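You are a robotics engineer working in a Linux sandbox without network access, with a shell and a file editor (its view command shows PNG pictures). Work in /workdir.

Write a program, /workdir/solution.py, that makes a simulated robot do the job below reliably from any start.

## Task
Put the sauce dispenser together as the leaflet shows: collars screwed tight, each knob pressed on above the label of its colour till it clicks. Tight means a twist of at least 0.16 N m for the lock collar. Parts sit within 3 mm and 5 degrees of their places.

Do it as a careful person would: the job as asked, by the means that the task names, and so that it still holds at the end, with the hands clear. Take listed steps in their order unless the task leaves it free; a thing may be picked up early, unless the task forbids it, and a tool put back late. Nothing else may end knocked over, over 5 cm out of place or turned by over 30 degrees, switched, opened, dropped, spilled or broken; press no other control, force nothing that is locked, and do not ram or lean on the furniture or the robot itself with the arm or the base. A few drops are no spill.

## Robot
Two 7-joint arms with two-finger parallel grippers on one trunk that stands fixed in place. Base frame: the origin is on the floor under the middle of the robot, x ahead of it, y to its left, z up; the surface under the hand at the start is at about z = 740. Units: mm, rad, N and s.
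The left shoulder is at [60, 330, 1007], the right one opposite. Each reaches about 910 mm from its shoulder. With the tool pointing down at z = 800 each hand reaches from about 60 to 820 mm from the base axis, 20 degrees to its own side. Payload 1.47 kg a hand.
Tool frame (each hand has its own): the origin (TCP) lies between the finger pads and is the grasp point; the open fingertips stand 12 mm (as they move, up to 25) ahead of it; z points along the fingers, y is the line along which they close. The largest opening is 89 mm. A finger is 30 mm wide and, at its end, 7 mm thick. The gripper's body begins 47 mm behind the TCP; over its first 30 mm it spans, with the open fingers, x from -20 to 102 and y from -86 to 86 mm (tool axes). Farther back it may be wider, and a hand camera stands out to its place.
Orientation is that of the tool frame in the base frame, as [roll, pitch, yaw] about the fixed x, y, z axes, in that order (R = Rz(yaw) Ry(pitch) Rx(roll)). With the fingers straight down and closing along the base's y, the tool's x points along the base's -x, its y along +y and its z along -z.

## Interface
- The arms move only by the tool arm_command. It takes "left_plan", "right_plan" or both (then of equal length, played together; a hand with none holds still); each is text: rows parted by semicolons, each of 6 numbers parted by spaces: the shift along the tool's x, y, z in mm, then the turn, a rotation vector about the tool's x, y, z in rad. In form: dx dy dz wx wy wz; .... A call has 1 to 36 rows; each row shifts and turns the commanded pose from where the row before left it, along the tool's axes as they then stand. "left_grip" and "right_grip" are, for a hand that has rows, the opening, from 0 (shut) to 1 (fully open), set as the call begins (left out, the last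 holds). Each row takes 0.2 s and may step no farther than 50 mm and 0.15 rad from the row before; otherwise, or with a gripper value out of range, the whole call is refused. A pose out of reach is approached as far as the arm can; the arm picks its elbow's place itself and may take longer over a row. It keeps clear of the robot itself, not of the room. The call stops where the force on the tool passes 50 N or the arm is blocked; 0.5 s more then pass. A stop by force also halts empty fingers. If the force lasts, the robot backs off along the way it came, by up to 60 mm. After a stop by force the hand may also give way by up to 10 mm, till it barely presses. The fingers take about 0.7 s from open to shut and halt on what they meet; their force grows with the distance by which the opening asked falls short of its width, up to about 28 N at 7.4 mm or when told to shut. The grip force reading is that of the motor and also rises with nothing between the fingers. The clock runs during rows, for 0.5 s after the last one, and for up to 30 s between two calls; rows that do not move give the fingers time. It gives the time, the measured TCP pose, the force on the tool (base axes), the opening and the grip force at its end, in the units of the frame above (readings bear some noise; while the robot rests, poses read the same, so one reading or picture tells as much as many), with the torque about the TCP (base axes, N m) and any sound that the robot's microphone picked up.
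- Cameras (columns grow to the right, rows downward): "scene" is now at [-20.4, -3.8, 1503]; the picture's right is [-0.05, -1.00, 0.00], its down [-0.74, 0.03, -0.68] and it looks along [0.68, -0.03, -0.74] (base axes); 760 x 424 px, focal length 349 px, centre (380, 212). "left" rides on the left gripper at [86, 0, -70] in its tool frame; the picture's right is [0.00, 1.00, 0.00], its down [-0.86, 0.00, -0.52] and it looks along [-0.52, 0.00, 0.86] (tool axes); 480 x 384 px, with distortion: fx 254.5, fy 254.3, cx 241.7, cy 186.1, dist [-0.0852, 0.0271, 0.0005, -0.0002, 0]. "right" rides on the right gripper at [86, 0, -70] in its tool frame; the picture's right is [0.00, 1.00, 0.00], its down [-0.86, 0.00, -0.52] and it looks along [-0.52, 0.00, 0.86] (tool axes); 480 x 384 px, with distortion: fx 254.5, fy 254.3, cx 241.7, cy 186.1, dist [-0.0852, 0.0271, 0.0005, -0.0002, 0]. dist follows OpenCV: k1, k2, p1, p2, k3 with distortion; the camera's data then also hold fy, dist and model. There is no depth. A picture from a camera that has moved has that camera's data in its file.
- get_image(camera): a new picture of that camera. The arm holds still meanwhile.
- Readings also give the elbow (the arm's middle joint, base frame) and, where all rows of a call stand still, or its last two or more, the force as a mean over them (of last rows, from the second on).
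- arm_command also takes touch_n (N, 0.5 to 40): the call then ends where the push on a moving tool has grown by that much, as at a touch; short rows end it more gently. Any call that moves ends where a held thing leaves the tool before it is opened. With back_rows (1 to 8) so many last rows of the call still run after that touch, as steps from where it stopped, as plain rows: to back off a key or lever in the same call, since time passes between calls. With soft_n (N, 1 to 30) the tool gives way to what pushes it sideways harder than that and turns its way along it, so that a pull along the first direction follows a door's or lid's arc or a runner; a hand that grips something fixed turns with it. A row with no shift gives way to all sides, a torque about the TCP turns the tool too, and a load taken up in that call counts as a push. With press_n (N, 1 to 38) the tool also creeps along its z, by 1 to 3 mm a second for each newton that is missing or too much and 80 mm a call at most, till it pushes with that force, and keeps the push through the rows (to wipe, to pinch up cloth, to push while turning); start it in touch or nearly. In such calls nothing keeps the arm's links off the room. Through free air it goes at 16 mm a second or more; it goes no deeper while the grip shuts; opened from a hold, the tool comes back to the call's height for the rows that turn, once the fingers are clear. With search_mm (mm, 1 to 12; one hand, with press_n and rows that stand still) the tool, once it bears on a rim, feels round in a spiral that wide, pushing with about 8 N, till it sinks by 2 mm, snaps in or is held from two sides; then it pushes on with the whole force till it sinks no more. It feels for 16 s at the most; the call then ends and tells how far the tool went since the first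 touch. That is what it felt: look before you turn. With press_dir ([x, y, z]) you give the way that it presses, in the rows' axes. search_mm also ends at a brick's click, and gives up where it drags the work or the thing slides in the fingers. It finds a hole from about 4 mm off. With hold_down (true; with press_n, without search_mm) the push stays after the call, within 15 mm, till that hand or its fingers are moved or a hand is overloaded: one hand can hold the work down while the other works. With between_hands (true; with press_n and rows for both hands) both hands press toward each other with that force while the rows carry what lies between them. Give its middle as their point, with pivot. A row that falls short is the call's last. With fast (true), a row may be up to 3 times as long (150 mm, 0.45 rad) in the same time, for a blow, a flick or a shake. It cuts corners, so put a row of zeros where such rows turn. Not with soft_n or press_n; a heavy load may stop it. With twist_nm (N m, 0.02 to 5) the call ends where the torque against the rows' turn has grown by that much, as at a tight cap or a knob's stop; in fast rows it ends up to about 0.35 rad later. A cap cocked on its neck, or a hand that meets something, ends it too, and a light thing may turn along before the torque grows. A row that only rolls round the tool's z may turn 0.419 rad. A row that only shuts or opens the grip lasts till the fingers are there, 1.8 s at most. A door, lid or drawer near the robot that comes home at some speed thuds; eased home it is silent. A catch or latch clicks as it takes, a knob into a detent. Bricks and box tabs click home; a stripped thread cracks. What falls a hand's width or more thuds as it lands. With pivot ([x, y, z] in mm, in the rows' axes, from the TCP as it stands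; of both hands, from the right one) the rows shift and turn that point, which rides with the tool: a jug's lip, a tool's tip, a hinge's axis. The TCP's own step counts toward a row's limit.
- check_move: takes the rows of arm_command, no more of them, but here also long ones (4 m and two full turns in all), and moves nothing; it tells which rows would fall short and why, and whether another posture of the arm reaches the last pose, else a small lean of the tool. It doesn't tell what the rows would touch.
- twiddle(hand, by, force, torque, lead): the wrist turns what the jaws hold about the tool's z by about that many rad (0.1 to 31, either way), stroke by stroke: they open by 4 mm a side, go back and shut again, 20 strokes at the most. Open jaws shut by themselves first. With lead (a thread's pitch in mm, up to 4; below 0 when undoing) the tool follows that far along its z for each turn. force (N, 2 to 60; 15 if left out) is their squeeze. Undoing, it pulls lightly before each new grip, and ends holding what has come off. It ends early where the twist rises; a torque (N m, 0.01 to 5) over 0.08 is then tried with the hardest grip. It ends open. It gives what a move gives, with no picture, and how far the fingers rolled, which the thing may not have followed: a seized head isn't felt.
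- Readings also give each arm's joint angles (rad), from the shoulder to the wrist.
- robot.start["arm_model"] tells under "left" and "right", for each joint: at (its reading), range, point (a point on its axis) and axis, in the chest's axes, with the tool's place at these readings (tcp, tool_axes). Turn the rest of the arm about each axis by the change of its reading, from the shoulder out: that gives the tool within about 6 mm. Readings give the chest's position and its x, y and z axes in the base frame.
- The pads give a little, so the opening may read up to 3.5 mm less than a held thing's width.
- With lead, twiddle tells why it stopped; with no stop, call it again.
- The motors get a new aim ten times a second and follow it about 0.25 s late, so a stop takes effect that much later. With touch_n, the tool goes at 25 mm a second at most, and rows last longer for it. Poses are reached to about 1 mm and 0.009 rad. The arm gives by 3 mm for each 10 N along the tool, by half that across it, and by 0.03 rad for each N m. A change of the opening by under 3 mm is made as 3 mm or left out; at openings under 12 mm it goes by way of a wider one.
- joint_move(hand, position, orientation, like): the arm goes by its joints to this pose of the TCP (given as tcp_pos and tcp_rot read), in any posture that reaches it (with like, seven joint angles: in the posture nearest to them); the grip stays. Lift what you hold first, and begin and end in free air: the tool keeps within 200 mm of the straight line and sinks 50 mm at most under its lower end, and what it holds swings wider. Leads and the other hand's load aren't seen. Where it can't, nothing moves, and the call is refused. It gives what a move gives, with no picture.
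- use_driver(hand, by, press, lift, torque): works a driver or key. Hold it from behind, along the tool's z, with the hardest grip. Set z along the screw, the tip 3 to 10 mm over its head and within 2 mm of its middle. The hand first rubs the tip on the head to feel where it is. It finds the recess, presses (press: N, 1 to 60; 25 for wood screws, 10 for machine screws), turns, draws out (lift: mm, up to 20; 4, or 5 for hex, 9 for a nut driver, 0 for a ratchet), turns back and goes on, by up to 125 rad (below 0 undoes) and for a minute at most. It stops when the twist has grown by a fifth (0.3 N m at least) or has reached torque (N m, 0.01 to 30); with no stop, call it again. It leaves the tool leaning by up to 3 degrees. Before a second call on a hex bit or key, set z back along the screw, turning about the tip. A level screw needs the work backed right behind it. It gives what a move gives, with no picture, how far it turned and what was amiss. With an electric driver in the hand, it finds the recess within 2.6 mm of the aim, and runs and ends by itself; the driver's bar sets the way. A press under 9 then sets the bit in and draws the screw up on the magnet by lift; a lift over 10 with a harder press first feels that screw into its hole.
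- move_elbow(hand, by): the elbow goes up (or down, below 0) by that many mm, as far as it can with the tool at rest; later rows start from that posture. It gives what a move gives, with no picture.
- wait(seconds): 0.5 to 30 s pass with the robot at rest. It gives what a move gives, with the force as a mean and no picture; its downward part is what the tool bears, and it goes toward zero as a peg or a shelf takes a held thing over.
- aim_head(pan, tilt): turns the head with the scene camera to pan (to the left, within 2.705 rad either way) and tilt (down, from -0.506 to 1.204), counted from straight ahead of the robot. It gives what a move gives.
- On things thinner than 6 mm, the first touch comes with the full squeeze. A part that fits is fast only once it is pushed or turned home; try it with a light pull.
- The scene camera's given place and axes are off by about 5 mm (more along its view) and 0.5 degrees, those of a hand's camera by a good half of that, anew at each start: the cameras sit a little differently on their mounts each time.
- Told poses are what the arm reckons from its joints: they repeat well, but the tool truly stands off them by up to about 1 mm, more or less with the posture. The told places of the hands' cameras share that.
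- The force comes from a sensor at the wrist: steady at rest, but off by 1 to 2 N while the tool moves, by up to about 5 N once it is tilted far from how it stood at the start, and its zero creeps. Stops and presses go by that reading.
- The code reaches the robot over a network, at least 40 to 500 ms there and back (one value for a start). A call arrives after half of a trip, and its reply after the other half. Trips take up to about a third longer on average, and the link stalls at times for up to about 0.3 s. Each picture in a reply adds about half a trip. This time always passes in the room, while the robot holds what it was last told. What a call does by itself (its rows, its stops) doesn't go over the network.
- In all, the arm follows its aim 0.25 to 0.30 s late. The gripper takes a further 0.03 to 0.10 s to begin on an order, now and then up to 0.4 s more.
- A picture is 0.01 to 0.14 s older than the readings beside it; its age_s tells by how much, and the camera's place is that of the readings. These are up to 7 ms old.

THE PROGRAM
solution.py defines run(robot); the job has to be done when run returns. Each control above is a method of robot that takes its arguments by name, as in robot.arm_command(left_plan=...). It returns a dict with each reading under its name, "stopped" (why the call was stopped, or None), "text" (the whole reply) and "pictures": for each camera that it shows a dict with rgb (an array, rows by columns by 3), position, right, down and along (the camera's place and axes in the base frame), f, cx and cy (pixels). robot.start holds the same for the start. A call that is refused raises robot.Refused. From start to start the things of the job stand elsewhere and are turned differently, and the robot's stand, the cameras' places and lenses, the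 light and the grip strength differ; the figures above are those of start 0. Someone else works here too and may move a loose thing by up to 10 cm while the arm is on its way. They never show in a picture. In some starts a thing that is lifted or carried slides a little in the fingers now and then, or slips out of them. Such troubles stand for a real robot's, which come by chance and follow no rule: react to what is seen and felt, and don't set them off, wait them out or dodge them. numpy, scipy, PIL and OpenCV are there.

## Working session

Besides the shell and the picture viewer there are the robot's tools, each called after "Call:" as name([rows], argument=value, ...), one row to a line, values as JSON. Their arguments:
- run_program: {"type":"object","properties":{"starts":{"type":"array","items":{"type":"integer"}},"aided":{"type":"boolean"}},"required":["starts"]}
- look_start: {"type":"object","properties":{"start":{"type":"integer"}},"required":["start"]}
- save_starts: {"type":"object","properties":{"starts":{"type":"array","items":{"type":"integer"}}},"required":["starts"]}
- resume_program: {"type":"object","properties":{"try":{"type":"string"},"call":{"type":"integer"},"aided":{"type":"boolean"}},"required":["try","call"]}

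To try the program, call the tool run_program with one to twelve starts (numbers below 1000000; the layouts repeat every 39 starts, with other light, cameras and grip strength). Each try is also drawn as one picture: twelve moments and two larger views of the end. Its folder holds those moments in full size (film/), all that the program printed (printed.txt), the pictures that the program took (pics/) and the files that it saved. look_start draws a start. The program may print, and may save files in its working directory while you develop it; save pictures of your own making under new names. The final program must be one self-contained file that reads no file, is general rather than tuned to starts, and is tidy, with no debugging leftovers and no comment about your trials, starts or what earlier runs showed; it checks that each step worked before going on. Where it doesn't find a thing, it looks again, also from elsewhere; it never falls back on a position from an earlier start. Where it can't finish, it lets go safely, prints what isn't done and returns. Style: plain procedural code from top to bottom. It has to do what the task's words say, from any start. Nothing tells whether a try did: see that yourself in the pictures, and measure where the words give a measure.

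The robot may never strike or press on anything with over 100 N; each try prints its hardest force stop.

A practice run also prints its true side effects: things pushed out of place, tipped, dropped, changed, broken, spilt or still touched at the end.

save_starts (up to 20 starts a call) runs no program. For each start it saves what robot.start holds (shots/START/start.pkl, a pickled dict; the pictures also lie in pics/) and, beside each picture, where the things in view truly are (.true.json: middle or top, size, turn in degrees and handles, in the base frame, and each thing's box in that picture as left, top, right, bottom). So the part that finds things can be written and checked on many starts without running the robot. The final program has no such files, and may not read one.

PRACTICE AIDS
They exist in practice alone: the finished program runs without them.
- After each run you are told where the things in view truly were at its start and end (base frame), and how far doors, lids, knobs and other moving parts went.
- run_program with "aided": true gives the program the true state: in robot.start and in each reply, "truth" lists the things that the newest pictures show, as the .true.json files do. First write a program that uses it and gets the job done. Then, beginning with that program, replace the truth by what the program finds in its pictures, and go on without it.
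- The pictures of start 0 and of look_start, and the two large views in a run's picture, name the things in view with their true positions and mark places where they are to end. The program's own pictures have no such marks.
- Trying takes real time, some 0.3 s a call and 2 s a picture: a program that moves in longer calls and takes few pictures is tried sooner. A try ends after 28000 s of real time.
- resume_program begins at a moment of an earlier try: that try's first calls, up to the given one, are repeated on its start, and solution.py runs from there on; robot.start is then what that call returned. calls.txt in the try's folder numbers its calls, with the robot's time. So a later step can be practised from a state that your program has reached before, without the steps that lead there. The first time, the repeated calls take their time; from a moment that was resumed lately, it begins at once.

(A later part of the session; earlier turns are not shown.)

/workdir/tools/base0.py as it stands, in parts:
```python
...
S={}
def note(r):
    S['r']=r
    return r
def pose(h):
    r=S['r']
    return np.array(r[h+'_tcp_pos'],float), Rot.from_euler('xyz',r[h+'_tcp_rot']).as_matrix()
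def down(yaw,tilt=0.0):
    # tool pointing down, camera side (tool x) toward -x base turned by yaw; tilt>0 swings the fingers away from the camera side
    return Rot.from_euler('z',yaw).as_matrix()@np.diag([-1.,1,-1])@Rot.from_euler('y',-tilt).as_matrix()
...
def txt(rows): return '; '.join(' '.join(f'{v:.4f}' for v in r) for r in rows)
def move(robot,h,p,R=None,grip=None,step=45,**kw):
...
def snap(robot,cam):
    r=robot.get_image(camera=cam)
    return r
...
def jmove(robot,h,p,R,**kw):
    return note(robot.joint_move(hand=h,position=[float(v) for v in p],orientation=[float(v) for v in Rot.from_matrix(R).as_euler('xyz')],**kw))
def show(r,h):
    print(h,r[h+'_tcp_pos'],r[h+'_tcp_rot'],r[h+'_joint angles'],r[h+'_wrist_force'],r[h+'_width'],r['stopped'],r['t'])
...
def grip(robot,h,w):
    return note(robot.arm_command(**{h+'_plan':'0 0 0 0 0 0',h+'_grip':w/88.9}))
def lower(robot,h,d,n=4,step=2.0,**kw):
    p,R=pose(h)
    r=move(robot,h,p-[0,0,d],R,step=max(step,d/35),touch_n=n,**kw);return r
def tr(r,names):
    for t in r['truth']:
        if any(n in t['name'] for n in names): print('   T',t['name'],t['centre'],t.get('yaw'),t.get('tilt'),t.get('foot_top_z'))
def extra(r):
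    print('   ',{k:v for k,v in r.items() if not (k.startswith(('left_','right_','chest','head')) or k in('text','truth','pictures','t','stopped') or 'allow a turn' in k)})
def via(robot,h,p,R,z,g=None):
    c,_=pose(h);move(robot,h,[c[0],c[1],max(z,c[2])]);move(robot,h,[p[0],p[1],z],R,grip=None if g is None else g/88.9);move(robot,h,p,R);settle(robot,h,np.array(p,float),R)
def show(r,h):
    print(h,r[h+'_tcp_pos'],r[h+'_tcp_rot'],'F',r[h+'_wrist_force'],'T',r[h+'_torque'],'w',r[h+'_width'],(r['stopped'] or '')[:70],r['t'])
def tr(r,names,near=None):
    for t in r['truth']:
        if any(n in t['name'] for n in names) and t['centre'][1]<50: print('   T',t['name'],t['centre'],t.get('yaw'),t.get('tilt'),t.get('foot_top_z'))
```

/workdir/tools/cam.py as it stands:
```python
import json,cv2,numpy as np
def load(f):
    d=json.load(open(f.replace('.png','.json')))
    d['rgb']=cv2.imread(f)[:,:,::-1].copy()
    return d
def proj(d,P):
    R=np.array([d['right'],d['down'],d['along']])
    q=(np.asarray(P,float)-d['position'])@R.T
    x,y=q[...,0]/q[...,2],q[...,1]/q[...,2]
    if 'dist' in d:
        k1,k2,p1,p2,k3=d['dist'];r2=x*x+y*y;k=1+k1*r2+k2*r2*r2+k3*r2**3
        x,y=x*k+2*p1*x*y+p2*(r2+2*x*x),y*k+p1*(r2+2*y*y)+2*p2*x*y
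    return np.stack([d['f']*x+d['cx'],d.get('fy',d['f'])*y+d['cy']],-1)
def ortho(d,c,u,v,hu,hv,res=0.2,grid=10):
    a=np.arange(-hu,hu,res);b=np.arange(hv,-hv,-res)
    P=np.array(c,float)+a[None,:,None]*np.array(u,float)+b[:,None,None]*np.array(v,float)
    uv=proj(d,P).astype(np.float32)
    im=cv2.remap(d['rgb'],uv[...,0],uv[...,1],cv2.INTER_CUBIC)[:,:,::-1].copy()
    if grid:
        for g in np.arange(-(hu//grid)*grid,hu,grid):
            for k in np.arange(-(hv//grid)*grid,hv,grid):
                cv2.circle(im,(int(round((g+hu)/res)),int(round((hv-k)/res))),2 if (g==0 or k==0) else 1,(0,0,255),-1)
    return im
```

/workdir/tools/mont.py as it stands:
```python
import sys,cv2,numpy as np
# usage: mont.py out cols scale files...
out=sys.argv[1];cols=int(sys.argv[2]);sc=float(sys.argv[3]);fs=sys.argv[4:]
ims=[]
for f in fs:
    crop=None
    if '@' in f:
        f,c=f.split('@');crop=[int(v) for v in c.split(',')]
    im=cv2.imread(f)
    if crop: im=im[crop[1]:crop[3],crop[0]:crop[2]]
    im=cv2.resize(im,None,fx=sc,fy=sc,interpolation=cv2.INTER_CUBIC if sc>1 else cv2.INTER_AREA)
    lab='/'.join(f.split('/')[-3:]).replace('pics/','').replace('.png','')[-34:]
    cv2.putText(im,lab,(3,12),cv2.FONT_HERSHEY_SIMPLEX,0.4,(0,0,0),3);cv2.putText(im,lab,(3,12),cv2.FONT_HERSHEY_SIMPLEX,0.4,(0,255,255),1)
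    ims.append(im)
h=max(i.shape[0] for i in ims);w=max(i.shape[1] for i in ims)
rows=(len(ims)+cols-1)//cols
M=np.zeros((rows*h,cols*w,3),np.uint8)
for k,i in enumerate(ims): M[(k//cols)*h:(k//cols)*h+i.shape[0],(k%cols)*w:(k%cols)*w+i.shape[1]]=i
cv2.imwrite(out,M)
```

View /tmp/m.png

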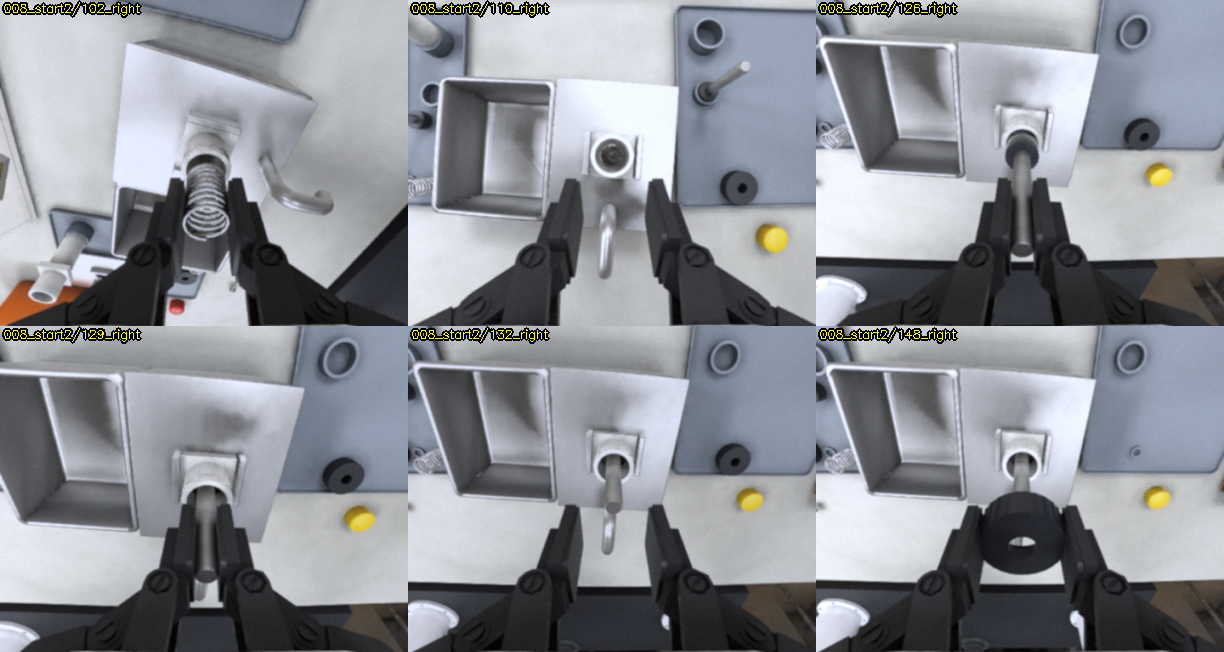

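```bash
cd /workdir; cat tools/base0.py > solution.py; cat >> solution.py <<'E'
def run(robot):
    note(robot.start);h='right'
    note(robot.wait(seconds=0.5))
    w=np.array([550.0,-139.2,0]);R=down(-np.pi)
    move(robot,h,w+[0,0,950])
    r=lower(robot,h,70,3,2);show(r,h);extra(r)
    r=snap(robot,h);tr(r,['collar','plunger'])
    for k in range(3):
        r=note(robot.twiddle(hand=h,by=12,force=20,torque=0.22,lead=3));show(r,h);extra(r);print(r['right_joint angles'])
        r=snap(robot,h);tr(r,['collar','plunger','barrel','disp','lid'])
        if r is None or 'no stop' not in S['r']['text']: break
    print(S['r']['text'])
    via(robot,h,[436,-361,767],R,980,56);show(S['r'],h)
    r=grip(robot,h,0);show(r,h)
    via(robot,h,w+[0,0,922+27+5],R,970);show(S['r'],h);r=snap(robot,h);tr(r,['knob','plunger'])
    r=lower(robot,h,20,3,1.5);show(r,h);extra(r);r=snap(robot,h);tr(r,['knob','plunger'])
    for k in range(6):
        r=move(robot,h,pose(h)[0]-[0,0,3]);show(r,h);extra(r)
        if r['right_wrist_force'][2]>30: break
    r=snap(robot,h);tr(r,['knob','plunger'])
E
```

```text
(no output)
```

Call:
resume_program(try="008_start2", call=122, aided=true)

```text
start 2: the program ran to its end; ended at 227 s after 29 calls; force stops 0; side effects: pump knob1 is still touched; picture: runs/009_start2/film.png
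truly, at the start (base frame, mm): sauce dispenser middle [554.0, -80.0, 784.0], turned -94.0 degrees; spout lid middle [661.0, 218.0, 777.0], turned -90.0 degrees; pump barrel middle [710.0, 105.0, 799.0], turned -90.0 degrees; valve ball middle [412.0, 222.0, 748.0], turned -103.0 degrees; pump spring middle [510.0, 113.0, 764.0], turned -116.0 degrees; pump plunger middle [600.0, 125.0, 791.0], turned -88.0 degrees; spout lid middle [661.0, -378.0, 777.0], turned -90.0 degrees; pump barrel middle [710.0, -265.0, 799.0], turned -90.0 degrees; valve ball middle [508.0, -420.0, 752.0], turned -47.0 degrees; pump spring middle [546.0, -253.0, 764.0], turned 100.0 degrees; pump plunger middle [635.0, -265.0, 791.0], turned -90.0 degrees; lock collar middle [519.0, 182.0, 752.0], turned 173.0 degrees; red pump knob middle [516.0, 326.0, 751.0], turned -127.0 degrees; lock collar middle [508.0, -309.0, 752.0], turned 42.0 degrees; yellow pump knob middle [436.0, -361.0, 751.0], turned 76.0 degrees; second pump tray middle [620.0, -335.0, 753.0], turned -90.0 degrees
truly, at the end (base frame, mm): sauce dispenser middle [554.0, -80.0, 784.0], turned -94.0 degrees; spout lid middle [661.0, 218.0, 777.0], turned -90.0 degrees; pump barrel middle [710.0, 105.0, 799.0], turned -90.0 degrees; valve ball middle [412.0, 222.0, 748.0], turned -103.0 degrees; pump spring middle [510.0, 113.0, 764.0], turned -116.0 degrees; pump plunger middle [600.0, 125.0, 791.0], turned -88.0 degrees; spout lid middle [536.0, -138.0, 854.0], turned -95.0 degrees; pump barrel middle [549.0, -139.0, 812.0], turned -98.0 degrees; pump plunger middle [550.0, -138.0, 874.0], turned -95.0 degrees; lock collar middle [519.0, 182.0, 752.0], turned 173.0 degrees; red pump knob middle [516.0, 326.0, 751.0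], turned -127.0 degrees; lock collar middle [549.0, -139.0, 864.0], turned 75.0 degrees; yellow pump knob middle [551.0, -138.0, 924.0], turned 74.0 degrees; second pump tray middle [620.0, -335.0, 753.0], turned -90.0 degrees; leaflet middle [881.0, -110.0, 873.0], turned -89.0 degrees; first pump tray middle [620.0, 175.0, 753.0], turned -90.0 degrees
1, 0.4, -0.6]
left_mean force: [-0.19, 0.35, -0.44]
left_torque: [-0.05, -0.03, 0.01]
left_width: 88.9
left_grasp_force: 0.1
left_joint angles: [0.946, -0.778, -0.855, 2.072, -0.56, 1.632, -2.922]
left_elbow: [-14.0, 500.0, 1240.1]
right_tcp_pos: [549.6, -139.0, 881.9]
right_tcp_rot: [3.136, -0.009, 0.564]
right_wrist_force: [-0.3, 0.1, 0.2]
right_mean force: [-0.19, 0.05, 0.12]
right_torque: [-0.01, -0.03, 0.0]
right_width: 64.4
right_grasp_force: 0.0
right_joint angles: [2.396, -0.829, -1.751, 1.894, -0.888, 1.218, 0.393]
right_elbow: [258.0, -442.9, 1197.9]
chest position: [0.1, -0.0, 1007.0]
chest axes: [[1.0, 0.0, 0.0], [0.0, 1.0, 0.0], [0.0, 0.0, 1.0]]
head pan, tilt: [0.01, 0.883]
fingers rolled: 12.008
strokes: 6
right [435.5, -360.8, 767.5] [-3.138, 0.0, -0.004] F [-0.2, 0.3, -0.1] T [-0.05, -0.02, 0.0] w 56.5  210.4
right [435.4, -360.7, 767.5] [-3.14, 0.0, -0.004] F [-0.2, 0.4, 0.0] T [-0.05, -0.03, -0.01] w 35.6  212.1
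right [550.1, -139.2, 953.9] [3.142, -0.003, 0.005] F [-0.1, 0.5, 0.2] T [-0.07, -0.02, -0.01] w 35.6  218.7
   T pump plunger [549.0, -139.0, 874.0] -94.0 0 [827.0, 922.0]
   T yellow pump knob [550.0, -139.0, 938.0] 77.0 0 [926.0, 949.0]
right [550.2, -138.8, 941.1] [3.142, -0.001, 0.005] F [-0.3, 0.0, 0.9] T [-0.01, 0.0, 0.0] w 35.6 stopped in row 12 (right hand): the force on the tool changed by as mu 221.9
    {'stopped in row 12 (right hand)': "the force on the tool changed by as much as was asked; the commanded pose now lies on the row's line, as far along as the tool got"}
   T pump plunger [549.0, -138.0, 875.0] -94.0 1 [827.0, 922.0]
   T yellow pump knob [550.0, -138.0, 925.0] 77.0 0 [914.0, 937.0]
right [550.4, -139.2, 940.9] [3.142, -0.003, 0.005] F [-1.0, 0.0, 5.2] T [-0.02, 0.05, 0.0] w 35.6  222.8
    {}
right [550.7, -138.4, 940.6] [-3.142, -0.007, 0.006] F [-1.0, -0.7, 10.7] T [-0.08, 0.07, 0.0] w 35.6  223.6
    {}
right [551.0, -138.1, 940.3] [-3.142, -0.01, 0.005] F [-1.9, -1.7, 15.3] T [-0.05, 0.07, 0.01] w 35.6  224.3
    {}
right [551.4, -137.9, 939.0] [-3.14, -0.01, 0.005] F [-2.3, -1.4, 16.6] T [-0.11, 0.0, 0.02] w 35.6  225.1
    {}
right [551.2, -138.0, 936.0] [-3.14, -0.01, 0.005] F [-1.4, -1.0, 17.5] T [-0.02, 0.01, 0.02] w 35.6  226.1
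    {}
right [551.3, -138.0, 933.2] [-3.142, -0.01, 0.005] F [-2.8, -2.2, 17.3] T [-0.07, 0.03, 0.02] w 35.6  226.9
    {'heard': 'snap'}
   T pump plunger [550.0, -138.0, 874.0] -95.0 1 [827.0, 922.0]
   T yellow pump knob [551.0, -138.0, 924.0] 74.0 1 [912.0, 936.0]
```

```bash
cd /workdir; d=$(ls -d runs/* | tail -1); echo $d; head -16 $d/printed.txt | cut -c1-500; python3 tools/mont.py /tmp/m.png 3 0.85 $(ls $d/pics/*right.png | tail -n 6); tail -1 $d/calls.txt
```

```text
runs/009_start2
right [549.9, -139.0, 886.5] [3.138, 0.0, 0.003] F [0.0, 0.5, 0.4] T [-0.07, -0.04, 0.0] w 42.8 stopped in row 34 (right hand): the force on the tool changed by as mu 151.1
    {'stopped in row 34 (right hand)': "the force on the tool changed by as much as was asked; the commanded pose now lies on the row's line, as far along as the tool got"}
   T pump plunger [550.0, -138.0, 875.0] -90.0 0 [827.0, 922.0]
   T lock collar [550.0, -139.0, 870.0] 42.0 0 [861.0, 878.0]
right [549.6, -139.0, 881.9] [3.136, -0.009, 0.564] F [-0.3, 0.1, 0.2] T [-0.01, -0.03, 0.0] w 64.4  201.8
    {'fingers rolled': 12.008, 'strokes': 6}
[2.396, -0.829, -1.751, 1.894, -0.888, 1.218, 0.393]
   T sauce dispenser [554.0, -80.0, 784.0] -94.0 0 [740.0, 828.0]
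   T spout lid [536.0, -138.0, 854.0] -95.0 0 [821.0, 886.0]
   T pump barrel [549.0, -139.0, 812.0] -98.0 0 [757.0, 867.0]
   T pump plunger [549.0, -139.0, 874.0] -94.0 0 [827.0, 922.0]
   T lock collar [549.0, -139.0, 864.0] 75.0 0 [856.0, 873.0]
t: 201.8
left_tcp_pos: [399.2, 449.9, 1080.0]
left_tcp_rot: [3.141, 0.002, -3.142]
left_wrist_force: [-0.1, 0.4, -0.6]
151 227.0 s get_image
```

View /tmp/m.png

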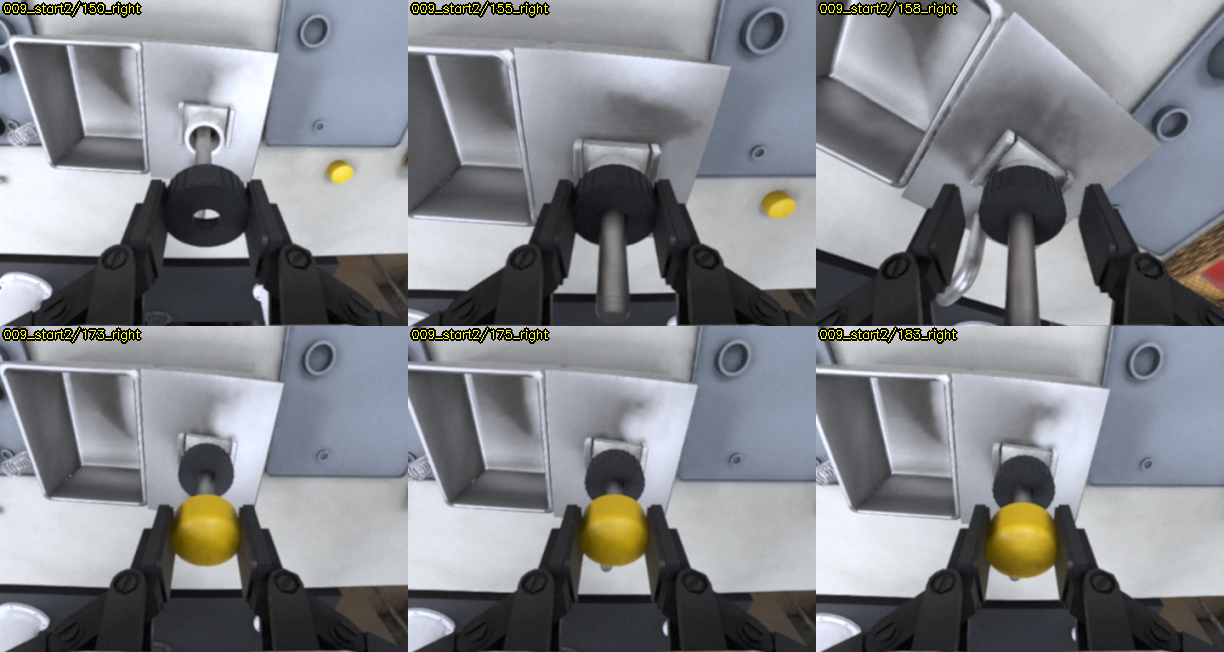

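```bash
cd /workdir
sed -n 123,128p runs/009_start2/calls.txt; cat tools/base0.py > solution.py; cat >> solution.py <<'E'
import time
def run(robot):
    note(robot.start);h='right';t0=time.time()
    note(robot.wait(seconds=0.5))
    w=np.array([550.0,-139.2,0])
    key="right joints allow a turn about the tool's z of"
    done=False
    for k in range(6):
        print(S['r'].get(key),S['r']['right_joint angles'])
        j=S['r']['right_joint angles'][6]
        n=int((2.7-j)/0.4)
        try:
            r=note(robot.arm_command(right_plan=txt([[0,0,0.19,0,0,0.4]]*n),twist_nm=0.12))
        except robot.Refused as e:
            print(e);r=note(robot.arm_command(right_plan=txt([[0,0,0,0,0,0.4]]*n),twist_nm=0.12,press_n=3))
        show(r,h);extra(r);print(r['right_joint angles'])
        if r['stopped']:
            r=snap(robot,h);tr(r,['collar','barrel','lid','disp'])
            for i in range(12):
                r=note(robot.arm_command(right_plan='0 0 0 0 0 0.04; 0 0 0 0 0 0.04; 0 0 0 0 0 0'));show(r,h);extra(r)
                if abs(r['right_torque'][2])>0.24: break
            r=snap(robot,h);tr(r,['collar','barrel','lid','disp'])
            break
        r=grip(robot,h,51);show(r,h)
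        j=S['r']['right_joint angles'][6]
        r=note(robot.arm_command(right_plan=txt([[0,0,0,0,0,-0.4]]*int((j+2.7)/0.4))));show(r,h)
        r=snap(robot,h);tr(r,['collar','barrel'])
        r=grip(robot,h,0);show(r,h)
    r=grip(robot,h,51);show(r,h);r=snap(robot,h);tr(r,['collar','barrel','lid','disp'])
    print(time.time()-t0)
E
```

```text
123 142.7 s wait
124 143.8 s arm_command
125 151.1 s arm_command
126 151.2 s get_image
127 201.8 s twiddle
128 201.8 s get_image
```

Call:
resume_program(try="009_start2", call=126, aided=true)

```text
start 2: the program ran to its end; ended at 185 s after 25 calls; force stops 0; side effects: none; picture: runs/010_start2/film.png
truly, at the start (base frame, mm): sauce dispenser middle [554.0, -80.0, 784.0], turned -94.0 degrees; spout lid middle [661.0, 218.0, 777.0], turned -90.0 degrees; pump barrel middle [710.0, 105.0, 799.0], turned -90.0 degrees; valve ball middle [412.0, 222.0, 748.0], turned -103.0 degrees; pump spring middle [510.0, 113.0, 764.0], turned -116.0 degrees; pump plunger middle [600.0, 125.0, 791.0], turned -88.0 degrees; spout lid middle [661.0, -378.0, 777.0], turned -90.0 degrees; pump barrel middle [710.0, -265.0, 799.0], turned -90.0 degrees; valve ball middle [508.0, -420.0, 752.0], turned -47.0 degrees; pump spring middle [546.0, -253.0, 764.0], turned 100.0 degrees; pump plunger middle [635.0, -265.0, 791.0], turned -90.0 degrees; lock collar middle [519.0, 182.0, 752.0], turned 173.0 degrees; red pump knob middle [516.0, 326.0, 751.0], turned -127.0 degrees; lock collar middle [508.0, -309.0, 752.0], turned 42.0 degrees; yellow pump knob middle [436.0, -361.0, 751.0], turned 76.0 degrees; second pump tray middle [620.0, -335.0, 753.0], turned -90.0 degrees
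truly, at the end (base frame, mm): sauce dispenser middle [554.0, -80.0, 784.0], turned -94.0 degrees; spout lid middle [661.0, 218.0, 777.0], turned -90.0 degrees; pump barrel middle [710.0, 105.0, 799.0], turned -90.0 degrees; valve ball middle [412.0, 222.0, 748.0], turned -103.0 degrees; pump spring middle [510.0, 113.0, 764.0], turned -116.0 degrees; pump plunger middle [600.0, 125.0, 791.0], turned -88.0 degrees; spout lid middle [536.0, -139.0, 854.0], turned -95.0 degrees; pump barrel middle [550.0, -140.0, 812.0], turned -98.0 degrees; pump plunger middle [550.0, -139.0, 874.0], turned -94.0 degrees; lock collar middle [519.0, 182.0, 752.0], turned 173.0 degrees; red pump knob middle [516.0, 326.0, 751.0], turned -127.0 degrees; lock collar middle [550.0, -140.0, 864.0], turned 45.0 degrees; yellow pump knob middle [436.0, -361.0, 751.0], turned 76.0 degrees; second pump tray middle [620.0, -335.0, 753.0], turned -90.0 degrees; leaflet middle [881.0, -110.0, 873.0], turned -89.0 degrees; first pump tray middle [620.0, 175.0, 753.0], turned -90.0 degrees
38, 0.001, -3.08] F [-0.2, 0.5, 0.0] T [-0.04, -0.02, 0.0] w 42.1  168.1
[5.76, -0.873] [2.377, -1.066, -1.592, 1.861, -1.089, 1.412, -2.15]
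right [550.2, -138.6, 881.2] [3.14, 0.004, -1.602] F [0.1, 0.5, 0.9] T [-0.08, -0.07, 0.03] w 42.1  171.5
    {}
[2.712, -0.421, -2.251, 1.929, -0.389, 0.976, 2.244]
right [550.0, -138.9, 880.8] [3.138, 0.002, -1.602] F [-0.3, 0.3, 0.4] T [-0.05, -0.04, -0.01] w 51.1  172.5
right [549.7, -138.0, 881.2] [3.138, 0.002, -3.077] F [-0.5, 0.5, 0.2] T [-0.07, -0.04, 0.01] w 51.1  175.5
   T pump barrel [550.0, -139.0, 812.0] -97.0 0 [757.0, 867.0]
   T lock collar [550.0, -139.0, 864.0] 123.0 0 [856.0, 873.0]
right [549.9, -138.5, 881.1] [3.138, 0.0, -3.082] F [-0.3, -0.1, 0.2] T [0.02, -0.03, 0.0] w 43.6  177.1
[5.76, -0.873] [2.377, -1.068, -1.595, 1.864, -1.091, 1.407, -2.149]
right [549.0, -138.7, 879.9] [3.142, 0.0, 1.909] F [-1.9, -0.2, 0.1] T [-0.04, 0.03, -0.18] w 43.6 stopped in row 5 (right hand): the torque grew by the amount asked; th 178.6
    {'stopped in row 5 (right hand)': 'the torque grew by the amount asked; the commanded pose is now the measured one'}
[2.391, -0.899, -1.709, 1.881, -0.946, 1.274, -0.923]
   T sauce dispenser [554.0, -80.0, 784.0] -94.0 0 [740.0, 828.0]
   T spout lid [536.0, -139.0, 854.0] -93.0 0 [821.0, 886.0]
   T pump barrel [549.0, -140.0, 812.0] -89.0 0 [757.0, 867.0]
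   T lock collar [549.0, -140.0, 864.0] 63.0 0 [855.0, 872.0]
right [550.5, -138.9, 880.0] [3.141, 0.0, 1.838] F [0.1, -0.2, 0.4] T [0.01, -0.08, 0.0] w 43.6  180.1
    {}
right [550.3, -138.6, 880.0] [-3.142, 0.0, 1.759] F [-0.4, -0.1, 0.2] T [0.03, -0.05, 0.07] w 43.6  181.2
    {}
right [550.4, -138.7, 880.0] [-3.142, 0.0, 1.684] F [0.2, 0.0, 0.1] T [-0.02, -0.01, 0.2] w 43.6  182.4
    {}
right [550.5, -138.7, 880.0] [-3.141, 0.0, 1.604] F [0.2, 0.4, 0.0] T [-0.02, -0.05, 0.27] w 43.6  183.6
    {}
   T sauce dispenser [554.0, -80.0, 784.0] -94.0 0 [740.0, 828.0]
   T spout lid [536.0, -139.0, 854.0] -95.0 0 [821.0, 886.0]
   T pump barrel [550.0, -140.0, 812.0] -99.0 0 [757.0, 867.0]
   T lock collar [550.0, -140.0, 864.0] 45.0 0 [855.0, 872.0]
right [550.5, -138.7, 879.9] [-3.141, 0.0, 1.596] F [-0.1, 0.2, 0.1] T [-0.03, -0.01, 0.0] w 50.8  184.7
   T sauce dispenser [554.0, -80.0, 784.0] -94.0 0 [740.0, 828.0]
   T spout lid [536.0, -139.0, 854.0] -95.0 0 [821.0, 886.0]
   T pump barrel [550.0, -140.0, 812.0] -98.0 0 [757.0, 867.0]
   T lock collar [550.0, -140.0, 864.0] 45.0 0 [855.0, 872.0]
96.00219202041626
```

```bash
cd /workdir; d=$(ls -d runs/* | tail -1); echo $d; head -24 $d/printed.txt | cut -c1-300; tail -1 $d/calls.txt
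```

```text
runs/010_start2
None [2.543, -0.538, -2.025, 1.909, -0.56, 1.052, 0.754]
right [550.1, -138.9, 885.5] [3.14, 0.003, -1.597] F [-0.4, 0.6, -0.2] T [-0.05, 0.0, 0.02] w 42.8  153.7
    {}
[2.719, -0.407, -2.26, 1.925, -0.372, 0.983, 2.227]
right [550.1, -138.8, 885.5] [3.14, 0.0, -1.597] F [-0.4, 0.3, -0.3] T [-0.05, -0.06, -0.01] w 51.1  154.7
right [549.7, -138.6, 885.6] [3.136, 0.002, -3.074] F [-0.2, 0.7, 0.6] T [-0.1, -0.01, 0.0] w 51.1  157.7
   T pump barrel [550.0, -139.0, 812.0] -98.0 0 [757.0, 867.0]
   T lock collar [550.0, -139.0, 869.0] -50.0 0 [861.0, 878.0]
right [549.8, -138.9, 885.3] [3.138, 0.002, -3.081] F [-0.1, 0.3, 0.4] T [-0.06, -0.02, 0.01] w 43.9  159.3
[5.76, -0.873] [2.375, -1.065, -1.588, 1.859, -1.086, 1.414, -2.154]
right [549.9, -138.5, 883.3] [3.139, -0.002, -1.598] F [-0.3, 1.0, 0.8] T [0.02, 0.0, 0.01] w 43.9  162.3
    {}
[2.716, -0.417, -2.251, 1.925, -0.387, 0.984, 2.241]
right [549.9, -138.8, 883.2] [3.139, -0.002, -1.598] F [0.1, 0.2, 0.3] T [-0.03, 0.02, 0.0] w 51.1  163.3
right [550.2, -138.7, 883.3] [3.138, 0.001, -3.078] F [-0.3, 0.3, 0.1] T [-0.05, -0.04, 0.0] w 51.1  166.4
   T pump barrel [550.0, -139.0, 812.0] -97.0 0 [757.0, 867.0]
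   T lock collar [550.0, -139.0, 867.0] 38.0 0 [858.0, 875.0]
right [550.1, -138.9, 883.2] [3.138, 0.001, -3.08] F [-0.2, 0.5, 0.0] T [-0.04, -0.02, 0.0] w 42.1  168.1
[5.76, -0.873] [2.377, -1.066, -1.592, 1.861, -1.089, 1.412, -2.15]
right [550.2, -138.6, 881.2] [3.14, 0.004, -1.602] F [0.1, 0.5, 0.9] T [-0.08, -0.07, 0.03] w 42.1  171.5
    {}
[2.712, -0.421, -2.251, 1.929, -0.389, 0.976, 2.244]
right [550.0, -138.9, 880.8] [3.138, 0.002, -1.602] F [-0.3, 0.3, 0.4] T [-0.05, -0.04, -0.01] w 51.1  172.5
right [549.7, -138.0, 881.2] [3.138, 0.002, -3.077] F [-0.5, 0.5, 0.2] T [-0.07, -0.04, 0.01] w 51.1  175.5
151 184.8 s get_image
```

```bash
cd /workdir
cat tools/base0.py > solution.py; cat >> solution.py <<'E'
def chk(robot,h,p,R):
    p0,R0=pose(h)
    return robot.check_move(**{h+'_plan':txt([np.r_[R0.T@(np.array(p)-p0),Rot.from_matrix(R0.T@R).as_rotvec()]])})['text']
def run(robot):
    note(robot.start);h='right'
    move(robot,'left',[400,500,1080])
    r=jmove(robot,h,[450,-330,1050],down(-np.pi));show(r,h);print(r['right_joint angles'])
    move(robot,h,[600,-200,980])
    for z in (770,882,950,1000):
        for t in (0,-0.35,-0.6):
            print(z,t,chk(robot,h,[60+950*np.cos(.4),-330+950*np.sin(.4),z],down(-np.pi+.4,t))[:110])
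    for a in (2.5,2.9,3.1):
        for s in (1,-1):
            print(a*s,robot.check_move(right_plan=f'0 0 0 0 0 {s*a/2}; 0 0 0 0 0 {s*a/2}')['text'])
    a=np.radians(12);u=np.array([np.cos(a),np.sin(a),0]);c=np.array([706,-57,0])
    R=down(-np.pi+a+np.pi/2)
    via(robot,h,c-119*u+[0,0,828],R,950,30);show(S['r'],h)
    r=grip(robot,h,0);show(r,h)
    for k in range(4):
        r=move(robot,h,pose(h)[0]+[-25,0,0],step=5);show(r,h)
    r=snap(robot,h);tr(r,['disp'])
    r=move(robot,h,pose(h)[0],down(-np.pi+a+np.pi/2-0.2),step=5);show(r,h)
    r=snap(robot,h);tr(r,['disp'])
    r=grip(robot,h,30);move(robot,h,pose(h)[0]+[0,0,100]);snap(robot,'scene')
E
```

```text
(no output)
```

Call:
run_program(starts=[37], aided=true)

```text
start 37: the program ran to its end; ended at 34 s after 36 calls; force stops 0; side effects: none; picture: runs/011_start37/film.png
truly, at the start (base frame, mm): sauce dispenser middle [706.0, -57.0, 784.0], turned 12.0 degrees; spout lid middle [759.0, 212.0, 777.0], turned -91.0 degrees; pump barrel middle [807.0, 99.0, 799.0], turned -91.0 degrees; valve ball middle [649.0, 233.0, 752.0], turned 146.0 degrees; pump spring middle [619.0, 78.0, 764.0], turned 126.0 degrees; pump plunger middle [669.0, 118.0, 791.0], turned 7.0 degrees; spout lid middle [761.0, -378.0, 777.0], turned -90.0 degrees; pump barrel middle [810.0, -265.0, 799.0], turned -90.0 degrees; valve ball middle [615.0, -305.0, 754.0], turned -90.0 degrees; pump spring middle [721.0, -291.0, 764.0], turned 107.0 degrees; pump plunger middle [622.0, -242.0, 791.0], turned 23.0 degrees; lock collar middle [532.0, 241.0, 748.0], turned -92.0 degrees; red pump knob middle [567.0, 367.0, 751.0], turned -48.0 degrees; lock collar middle [609.0, -361.0, 752.0], turned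 127.0 degrees; yellow pump knob middle [539.0, -330.0, 751.0], turned -118.0 degrees; first pump tray middle [718.0, 170.0, 753.0], turned -91.0 degrees
truly, at the end (base frame, mm): sauce dispenser middle [609.0, -63.0, 784.0], turned 9.0 degrees; spout lid middle [759.0, 212.0, 777.0], turned -91.0 degrees; pump barrel middle [807.0, 99.0, 799.0], turned -91.0 degrees; valve ball middle [649.0, 233.0, 752.0], turned 146.0 degrees; pump spring middle [619.0, 78.0, 764.0], turned 126.0 degrees; pump plunger middle [669.0, 118.0, 791.0], turned 7.0 degrees; spout lid middle [761.0, -378.0, 777.0], turned -90.0 degrees; pump barrel middle [810.0, -265.0, 799.0], turned -90.0 degrees; valve ball middle [615.0, -305.0, 754.0], turned -90.0 degrees; pump spring middle [721.0, -291.0, 764.0], turned 107.0 degrees; pump plunger middle [622.0, -242.0, 791.0], turned 23.0 degrees; lock collar middle [532.0, 241.0, 748.0], turned -92.0 degrees; red pump knob middle [567.0, 367.0, 751.0], turned -48.0 degrees; lock collar middle [609.0, -361.0, 752.0], turned 127.0 degrees; yellow pump knob middle [539.0, -330.0, 751.0], turned -118.0 degrees; first pump tray middle [718.0, 170.0, 753.0], turned -91.0 degrees
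 -0.339, -0.442, 2.108, -0.147, 1.346, 0.133]
770 0 right hand would fall short: row 1 (row 1: the arm is stretched; short by 277.0 mm and 0.244 rad; no clear pos
770 -0.35 right hand would fall short: row 1 (row 1: the arm is stretched; short by 216.0 mm and 0.244 rad; no clear pos
770 -0.6 right hand would fall short: row 1 (row 1: the arm is stretched; short by 157.0 mm and 0.244 rad; no clear pos
882 0 right hand would fall short: row 1 (row 1: the arm is stretched; short by 268.0 mm and 0.262 rad; no clear pos
882 -0.35 right hand would fall short: row 1 (row 1: the arm is stretched; short by 214.0 mm and 0.279 rad; no clear pos
882 -0.6 right hand would fall short: row 1 (row 1: the arm is stretched; short by 157.0 mm and 0.262 rad; no clear pos
950 0 right hand would fall short: row 1 (row 1: the arm is stretched; short by 271.0 mm and 0.262 rad; no clear pos
950 -0.35 right hand would fall short: row 1 (row 1: the arm is stretched; short by 222.0 mm and 0.297 rad; no clear pos
950 -0.6 right hand would fall short: row 1 (row 1: the arm is stretched; short by 169.0 mm and 0.297 rad; no clear pos
1000 0 right hand would fall short: row 1 (row 1: the arm is stretched; short by 276.0 mm and 0.279 rad; no clear pos
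1000 -0.35 right hand would fall short: row 1 (row 1: the arm is stretched; short by 232.0 mm and 0.297 rad; no clear pos
1000 -0.6 right hand would fall short: row 1 (row 1: the arm is stretched; short by 182.0 mm and 0.314 rad; no clear pos
2.5 every row is in reach
-2.5 every row is in reach
2.9 every row is in reach
-2.9 every row is in reach
3.1 every row is in reach
-3.1 every row is in reach
right [589.5, -81.8, 827.9] [-3.14, -0.002, 1.78] F [-0.3, 0.1, -0.3] T [0.0, -0.04, -0.01] w 29.5  20.2
right [591.6, -81.4, 828.3] [3.138, -0.004, 1.778] F [4.1, 1.4, -0.2] T [0.04, -0.08, -0.06] w 6.0  21.5
right [570.6, -84.0, 828.6] [3.129, 0.0, 1.77] F [9.1, -0.6, 0.0] T [0.18, -0.18, -0.08] w 6.0  23.2
right [546.2, -85.2, 828.7] [3.131, -0.002, 1.764] F [11.9, 0.6, -1.6] T [0.01, -0.17, -0.35] w 6.0  25.0
right [520.9, -85.2, 829.0] [3.133, 0.0, 1.763] F [11.4, -0.2, -3.8] T [0.07, -0.16, -0.22] w 6.0  26.6
right [497.2, -85.3, 829.0] [3.133, -0.002, 1.763] F [11.7, -1.4, -2.6] T [0.15, -0.11, -0.28] w 6.0  28.4
   T sauce dispenser [612.0, -63.0, 784.0] 11.0 0 [740.0, 828.0]
right [493.7, -82.4, 829.2] [-3.14, 0.002, 1.625] F [7.1, 0.5, -1.3] T [0.03, -0.17, 0.86] w 9.2  29.7
   T sauce dispenser [609.0, -63.0, 784.0] 9.0 0 [740.0, 828.0]
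```

```bash
cd /workdir; d=$(ls -d runs/* | tail -1); echo $d; head -14 $d/printed.txt | cut -c1-300; tail -1 $d/calls.txt
```

```text
runs/011_start37
right [450.0, -330.2, 1050.2] [3.141, 0.0, 0.0] F [-0.1, 0.1, 0.2] T [0.0, -0.02, 0.0] w 88.8  5.4
[0.52, -0.339, -0.442, 2.108, -0.147, 1.346, 0.133]
770 0 right hand would fall short: row 1 (row 1: the arm is stretched; short by 277.0 mm and 0.244 rad; no clear pos
770 -0.35 right hand would fall short: row 1 (row 1: the arm is stretched; short by 216.0 mm and 0.244 rad; no clear pos
770 -0.6 right hand would fall short: row 1 (row 1: the arm is stretched; short by 157.0 mm and 0.244 rad; no clear pos
882 0 right hand would fall short: row 1 (row 1: the arm is stretched; short by 268.0 mm and 0.262 rad; no clear pos
882 -0.35 right hand would fall short: row 1 (row 1: the arm is stretched; short by 214.0 mm and 0.279 rad; no clear pos
882 -0.6 right hand would fall short: row 1 (row 1: the arm is stretched; short by 157.0 mm and 0.262 rad; no clear pos
950 0 right hand would fall short: row 1 (row 1: the arm is stretched; short by 271.0 mm and 0.262 rad; no clear pos
950 -0.35 right hand would fall short: row 1 (row 1: the arm is stretched; short by 222.0 mm and 0.297 rad; no clear pos
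950 -0.6 right hand would fall short: row 1 (row 1: the arm is stretched; short by 169.0 mm and 0.297 rad; no clear pos
1000 0 right hand would fall short: row 1 (row 1: the arm is stretched; short by 276.0 mm and 0.279 rad; no clear pos
1000 -0.35 right hand would fall short: row 1 (row 1: the arm is stretched; short by 232.0 mm and 0.297 rad; no clear pos
1000 -0.6 right hand would fall short: row 1 (row 1: the arm is stretched; short by 182.0 mm and 0.314 rad; no clear pos
36 33.8 s get_image
```

```bash
cd /workdir
python3 - <<'E'
import pickle,numpy as np
for s in (5,15,22,23,25,26,27,29,30,31,33,35,36,37):
    d=pickle.load(open(f'shots/{s}/start.pkl','rb'))
    print(s,d['left_tcp_rot'],d['left_joint angles'],d['right_tcp_rot'],d['right_joint angles'])
print({(tuple(d['pictures'][c]['dist']),d['pictures'][c]['f'],d['pictures'][c]['cx']) for s in range(39) for d in [pickle.load(open(f'shots/{s}/start.pkl','rb'))] for c in ('left','right')})
import sys;sys.path.insert(0,'tools')
from cam import *
ims=[]
for s in range(39):
    d=load(f'shots/{s}/pics/000_scene.png')
    th=json.load(open(f'shots/{s}/pics/000_scene.true.json'))['things']+json.load(open(f'shots/{s}/pics/000_right.true.json'))['things']
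    l=min([t['centre'] for t in th if t['name']=='spout lid'],key=lambda c:c[1])
    ims.append(ortho(d,[l[0]+220,l[1]+275,873],[0,-1,0],[0.45,0,0.89],200,160,2.0,0))
ims.append(ims[0]*0)
cv2.imwrite('/tmp/m.png',np.vstack([np.hstack(ims[i:i+8]) for i in range(0,40,8)]))
E
```

```text
5 [-3.141, 0.0, 3.14] [1.061, -0.363, -0.377, 2.063, -0.133, 1.419, -2.417] [3.141, 0.0, 3.142] [1.508, -0.82, -0.965, 2.189, -0.646, 1.515, -2.37]
15 [3.141, 0.0, 3.142] [-0.857, -0.269, 0.161, 1.991, 0.044, 1.415, 2.433] [3.141, 0.0, 3.14] [1.752, -0.723, -1.019, 1.939, -0.6, 1.625, -2.307]
22 [3.141, 0.0, -3.141] [0.66, -0.351, -0.258, 2.065, -0.089, 1.417, -2.712] [3.14, 0.0, -3.142] [-0.848, -0.271, 0.187, 2.018, 0.052, 1.393, 2.466]
23 [-3.141, 0.0, -3.141] [1.595, 0.48, -1.88, 1.986, 0.469, 1.339, 2.705] [3.138, 0.002, 3.141] [-0.902, -0.279, 0.276, 2.072, 0.08, 1.34, 2.485]
25 [3.142, 0.0, 3.14] [1.23, -0.478, -0.925, 2.107, -0.387, 1.354, -2.691] [3.141, 0.0, -3.142] [0.646, -0.145, 0.063, 1.854, 0.009, 1.433, -2.435]
26 [-3.141, 0.0, -3.141] [-0.627, -0.267, 0.066, 2.039, 0.019, 1.37, 2.576] [3.141, 0.0, 3.142] [1.265, -0.88, -0.674, 2.178, -0.506, 1.7, -2.419]
27 [-3.141, 0.002, 3.141] [1.464, -0.792, -0.763, 2.049, -0.52, 1.705, -2.344] [-3.141, 0.0, 3.141] [-0.284, 0.166, -0.438, 1.44, 0.07, 1.55, 2.424]
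29 [3.141, -0.002, -3.14] [-0.538, -0.267, -0.017, 2.032, -0.005, 1.379, 2.59] [-3.141, 0.002, 3.14] [1.306, -0.728, -0.688, 2.039, -0.442, 1.691, -2.442]
30 [-3.141, 0.0, 3.141] [0.695, -0.262, -0.248, 2.063, -0.065, 1.335, -2.672] [-3.142, 0.0, 3.142] [-0.922, -0.265, 0.143, 1.953, 0.037, 1.45, 2.354]
31 [-3.14, 0.0, 3.142] [1.299, -0.454, -0.876, 2.142, -0.353, 1.318, -2.574] [-3.141, 0.0, -3.141] [-0.482, 0.147, -0.267, 1.81, 0.042, 1.19, 2.379]
33 [3.14, 0.0, 3.14] [1.384, -0.492, -0.813, 2.107, -0.358, 1.4, -2.447] [3.141, 0.0, 3.141] [-0.775, -0.269, 0.103, 2.035, 0.028, 1.374, 2.461]
35 [3.142, 0.002, -3.141] [1.459, -0.688, -0.822, 2.103, -0.485, 1.55, -2.365] [3.141, 0.0, 3.14] [-0.908, -0.272, 0.265, 1.95, 0.072, 1.456, 2.484]
36 [3.141, 0.0, 3.141] [1.016, -0.377, -0.534, 2.051, -0.19, 1.421, -2.599] [-3.141, 0.0, 3.141] [-0.527, 0.129, -0.187, 1.628, 0.024, 1.386, 2.426]
37 [3.142, 0.0, 3.14] [1.318, -0.403, -0.883, 2.126, -0.321, 1.295, -2.576] [3.142, 0.002, 3.142] [-0.949, -0.271, 0.136, 2.105, 0.038, 1.304, 2.314]
{((np.float64(-0.0852), np.float64(0.0271), np.float64(0.0005), np.float64(-0.0002), np.float64(0.0)), 254.5, 241.7)}
```

View /tmp/m.png

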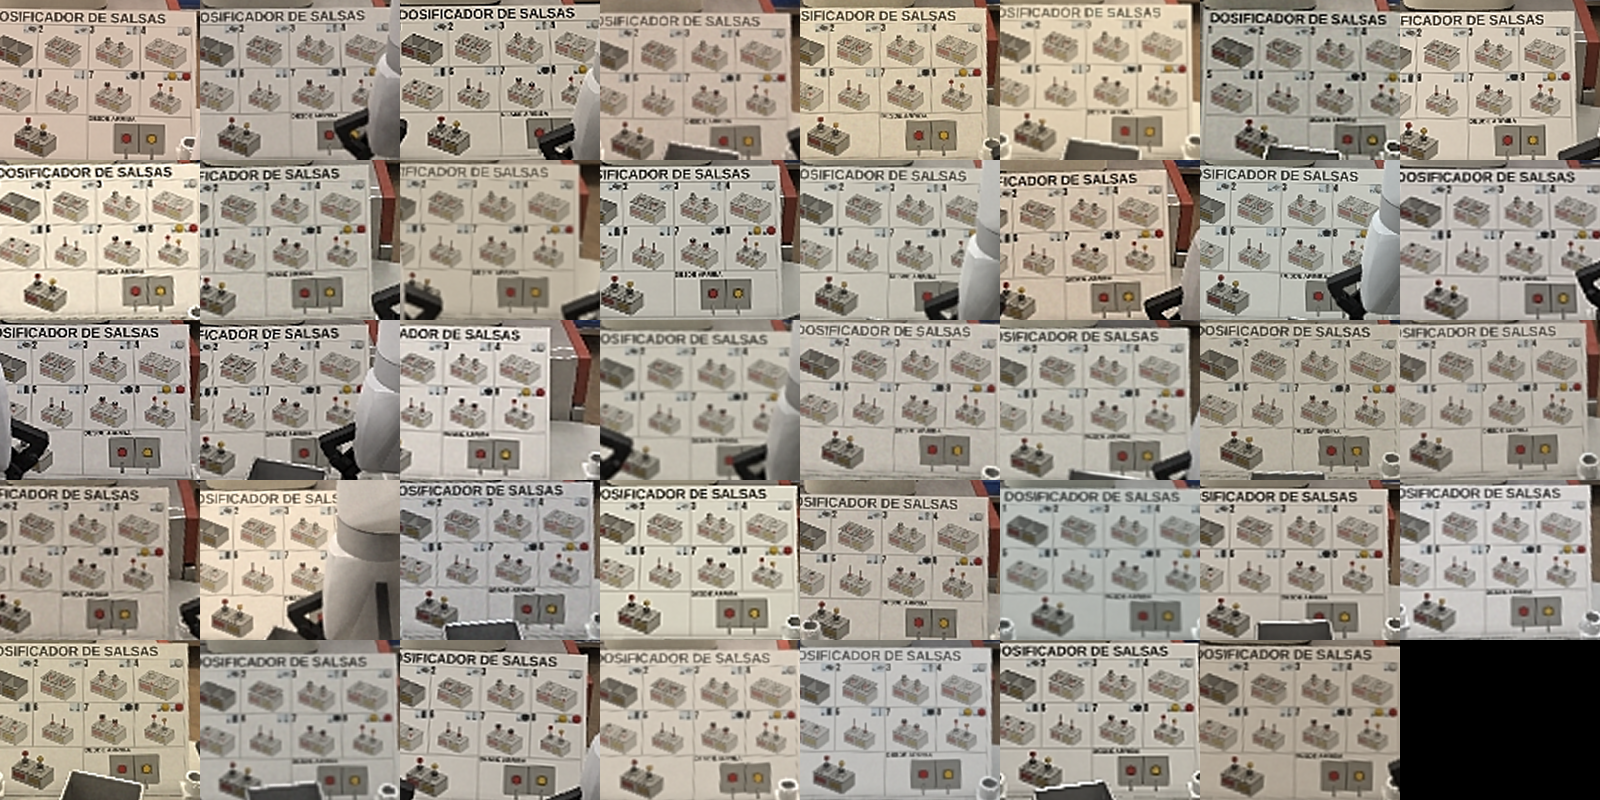

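```bash
cd /workdir; python3 - <<'E'
import pickle,numpy as np,cv2
from scipy.spatial.transform import Rotation as Rot
np.set_printoptions(precision=2,suppress=True,linewidth=200)
A=[]
for s in range(39):
    d=pickle.load(open(f'shots/{s}/start.pkl','rb'))
    for h in ('left','right'):
        p=d['pictures'][h];R=Rot.from_euler('xyz',d[h+'_tcp_rot']).as_matrix();t=R.T@(p['position']-d[h+'_tcp_pos'])
        C=R.T@np.array([p['right'],p['down'],p['along']]).T
        a=np.radians(31.14);N=np.array([[0,1,0],[-np.cos(a),0,-np.sin(a)],[-np.sin(a),0,np.cos(a)]]).T
        rv=np.degrees(Rot.from_matrix(N.T@C).as_rotvec())
        g=p['rgb'].mean(2)
        # finger inner edges on row 290
        row=g[285:295].mean(0);dr=np.gradient(row)
        l=100+np.argmax(dr[100:170]);r=310+np.argmin(dr[310:380])
        A.append([*t,*rv,l,r])
        if s<6: print(s,h,t,rv,l,r)
A=np.array(A);print(A.mean(0),A.std(0));print(np.corrcoef(A.T)[6:])
E
```

```text
0 left [ 87.5    1.83 -69.6 ] [-0.01  0.14  0.06] 150 324
0 right [ 86.9    0.89 -70.4 ] [-0.03  0.12 -0.02] 141 334
1 left [ 85.03   1.42 -69.49] [ 0.   -0.06  0.04] 149 341
1 right [ 85.1    0.59 -70.5 ] [ 0.06 -0.07  0.01] 151 328
2 left [ 85.8    1.65 -69.3 ] [ 0.08 -0.02  0.06] 139 339
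2 right [ 85.5    1.02 -70.3 ] [ 0.1  -0.    0.08] 141 342
3 left [ 87.9   -0.08 -69.3 ] [0.08 0.06 0.  ] 149 333
3 right [ 87.3   -0.19 -70.8 ] [ 0.08  0.07 -0.09] 140 334
4 left [ 86.3   -1.91 -69.4 ] [-0.03  0.    0.09] 149 338
4 right [ 86.56  -1.51 -70.57] [-0.    0.04  0.09] 149 337
5 left [ 86.5    1.52 -69.3 ] [0.03 0.1  0.01] 169 335
5 right [ 86.4    0.78 -70.2 ] [ 0.   -0.03  0.03] 143 310
[ 86.48  -0.08 -69.97   0.01   0.     0.02 146.74 333.76] [0.93 1.01 0.51 0.05 0.05 0.05 6.44 7.87]
[[ 0.01 -0.02  0.46 -0.08  0.07  0.12  1.    0.09]
 [-0.08 -0.14  0.05 -0.06 -0.02  0.01  0.09  1.  ]]
```

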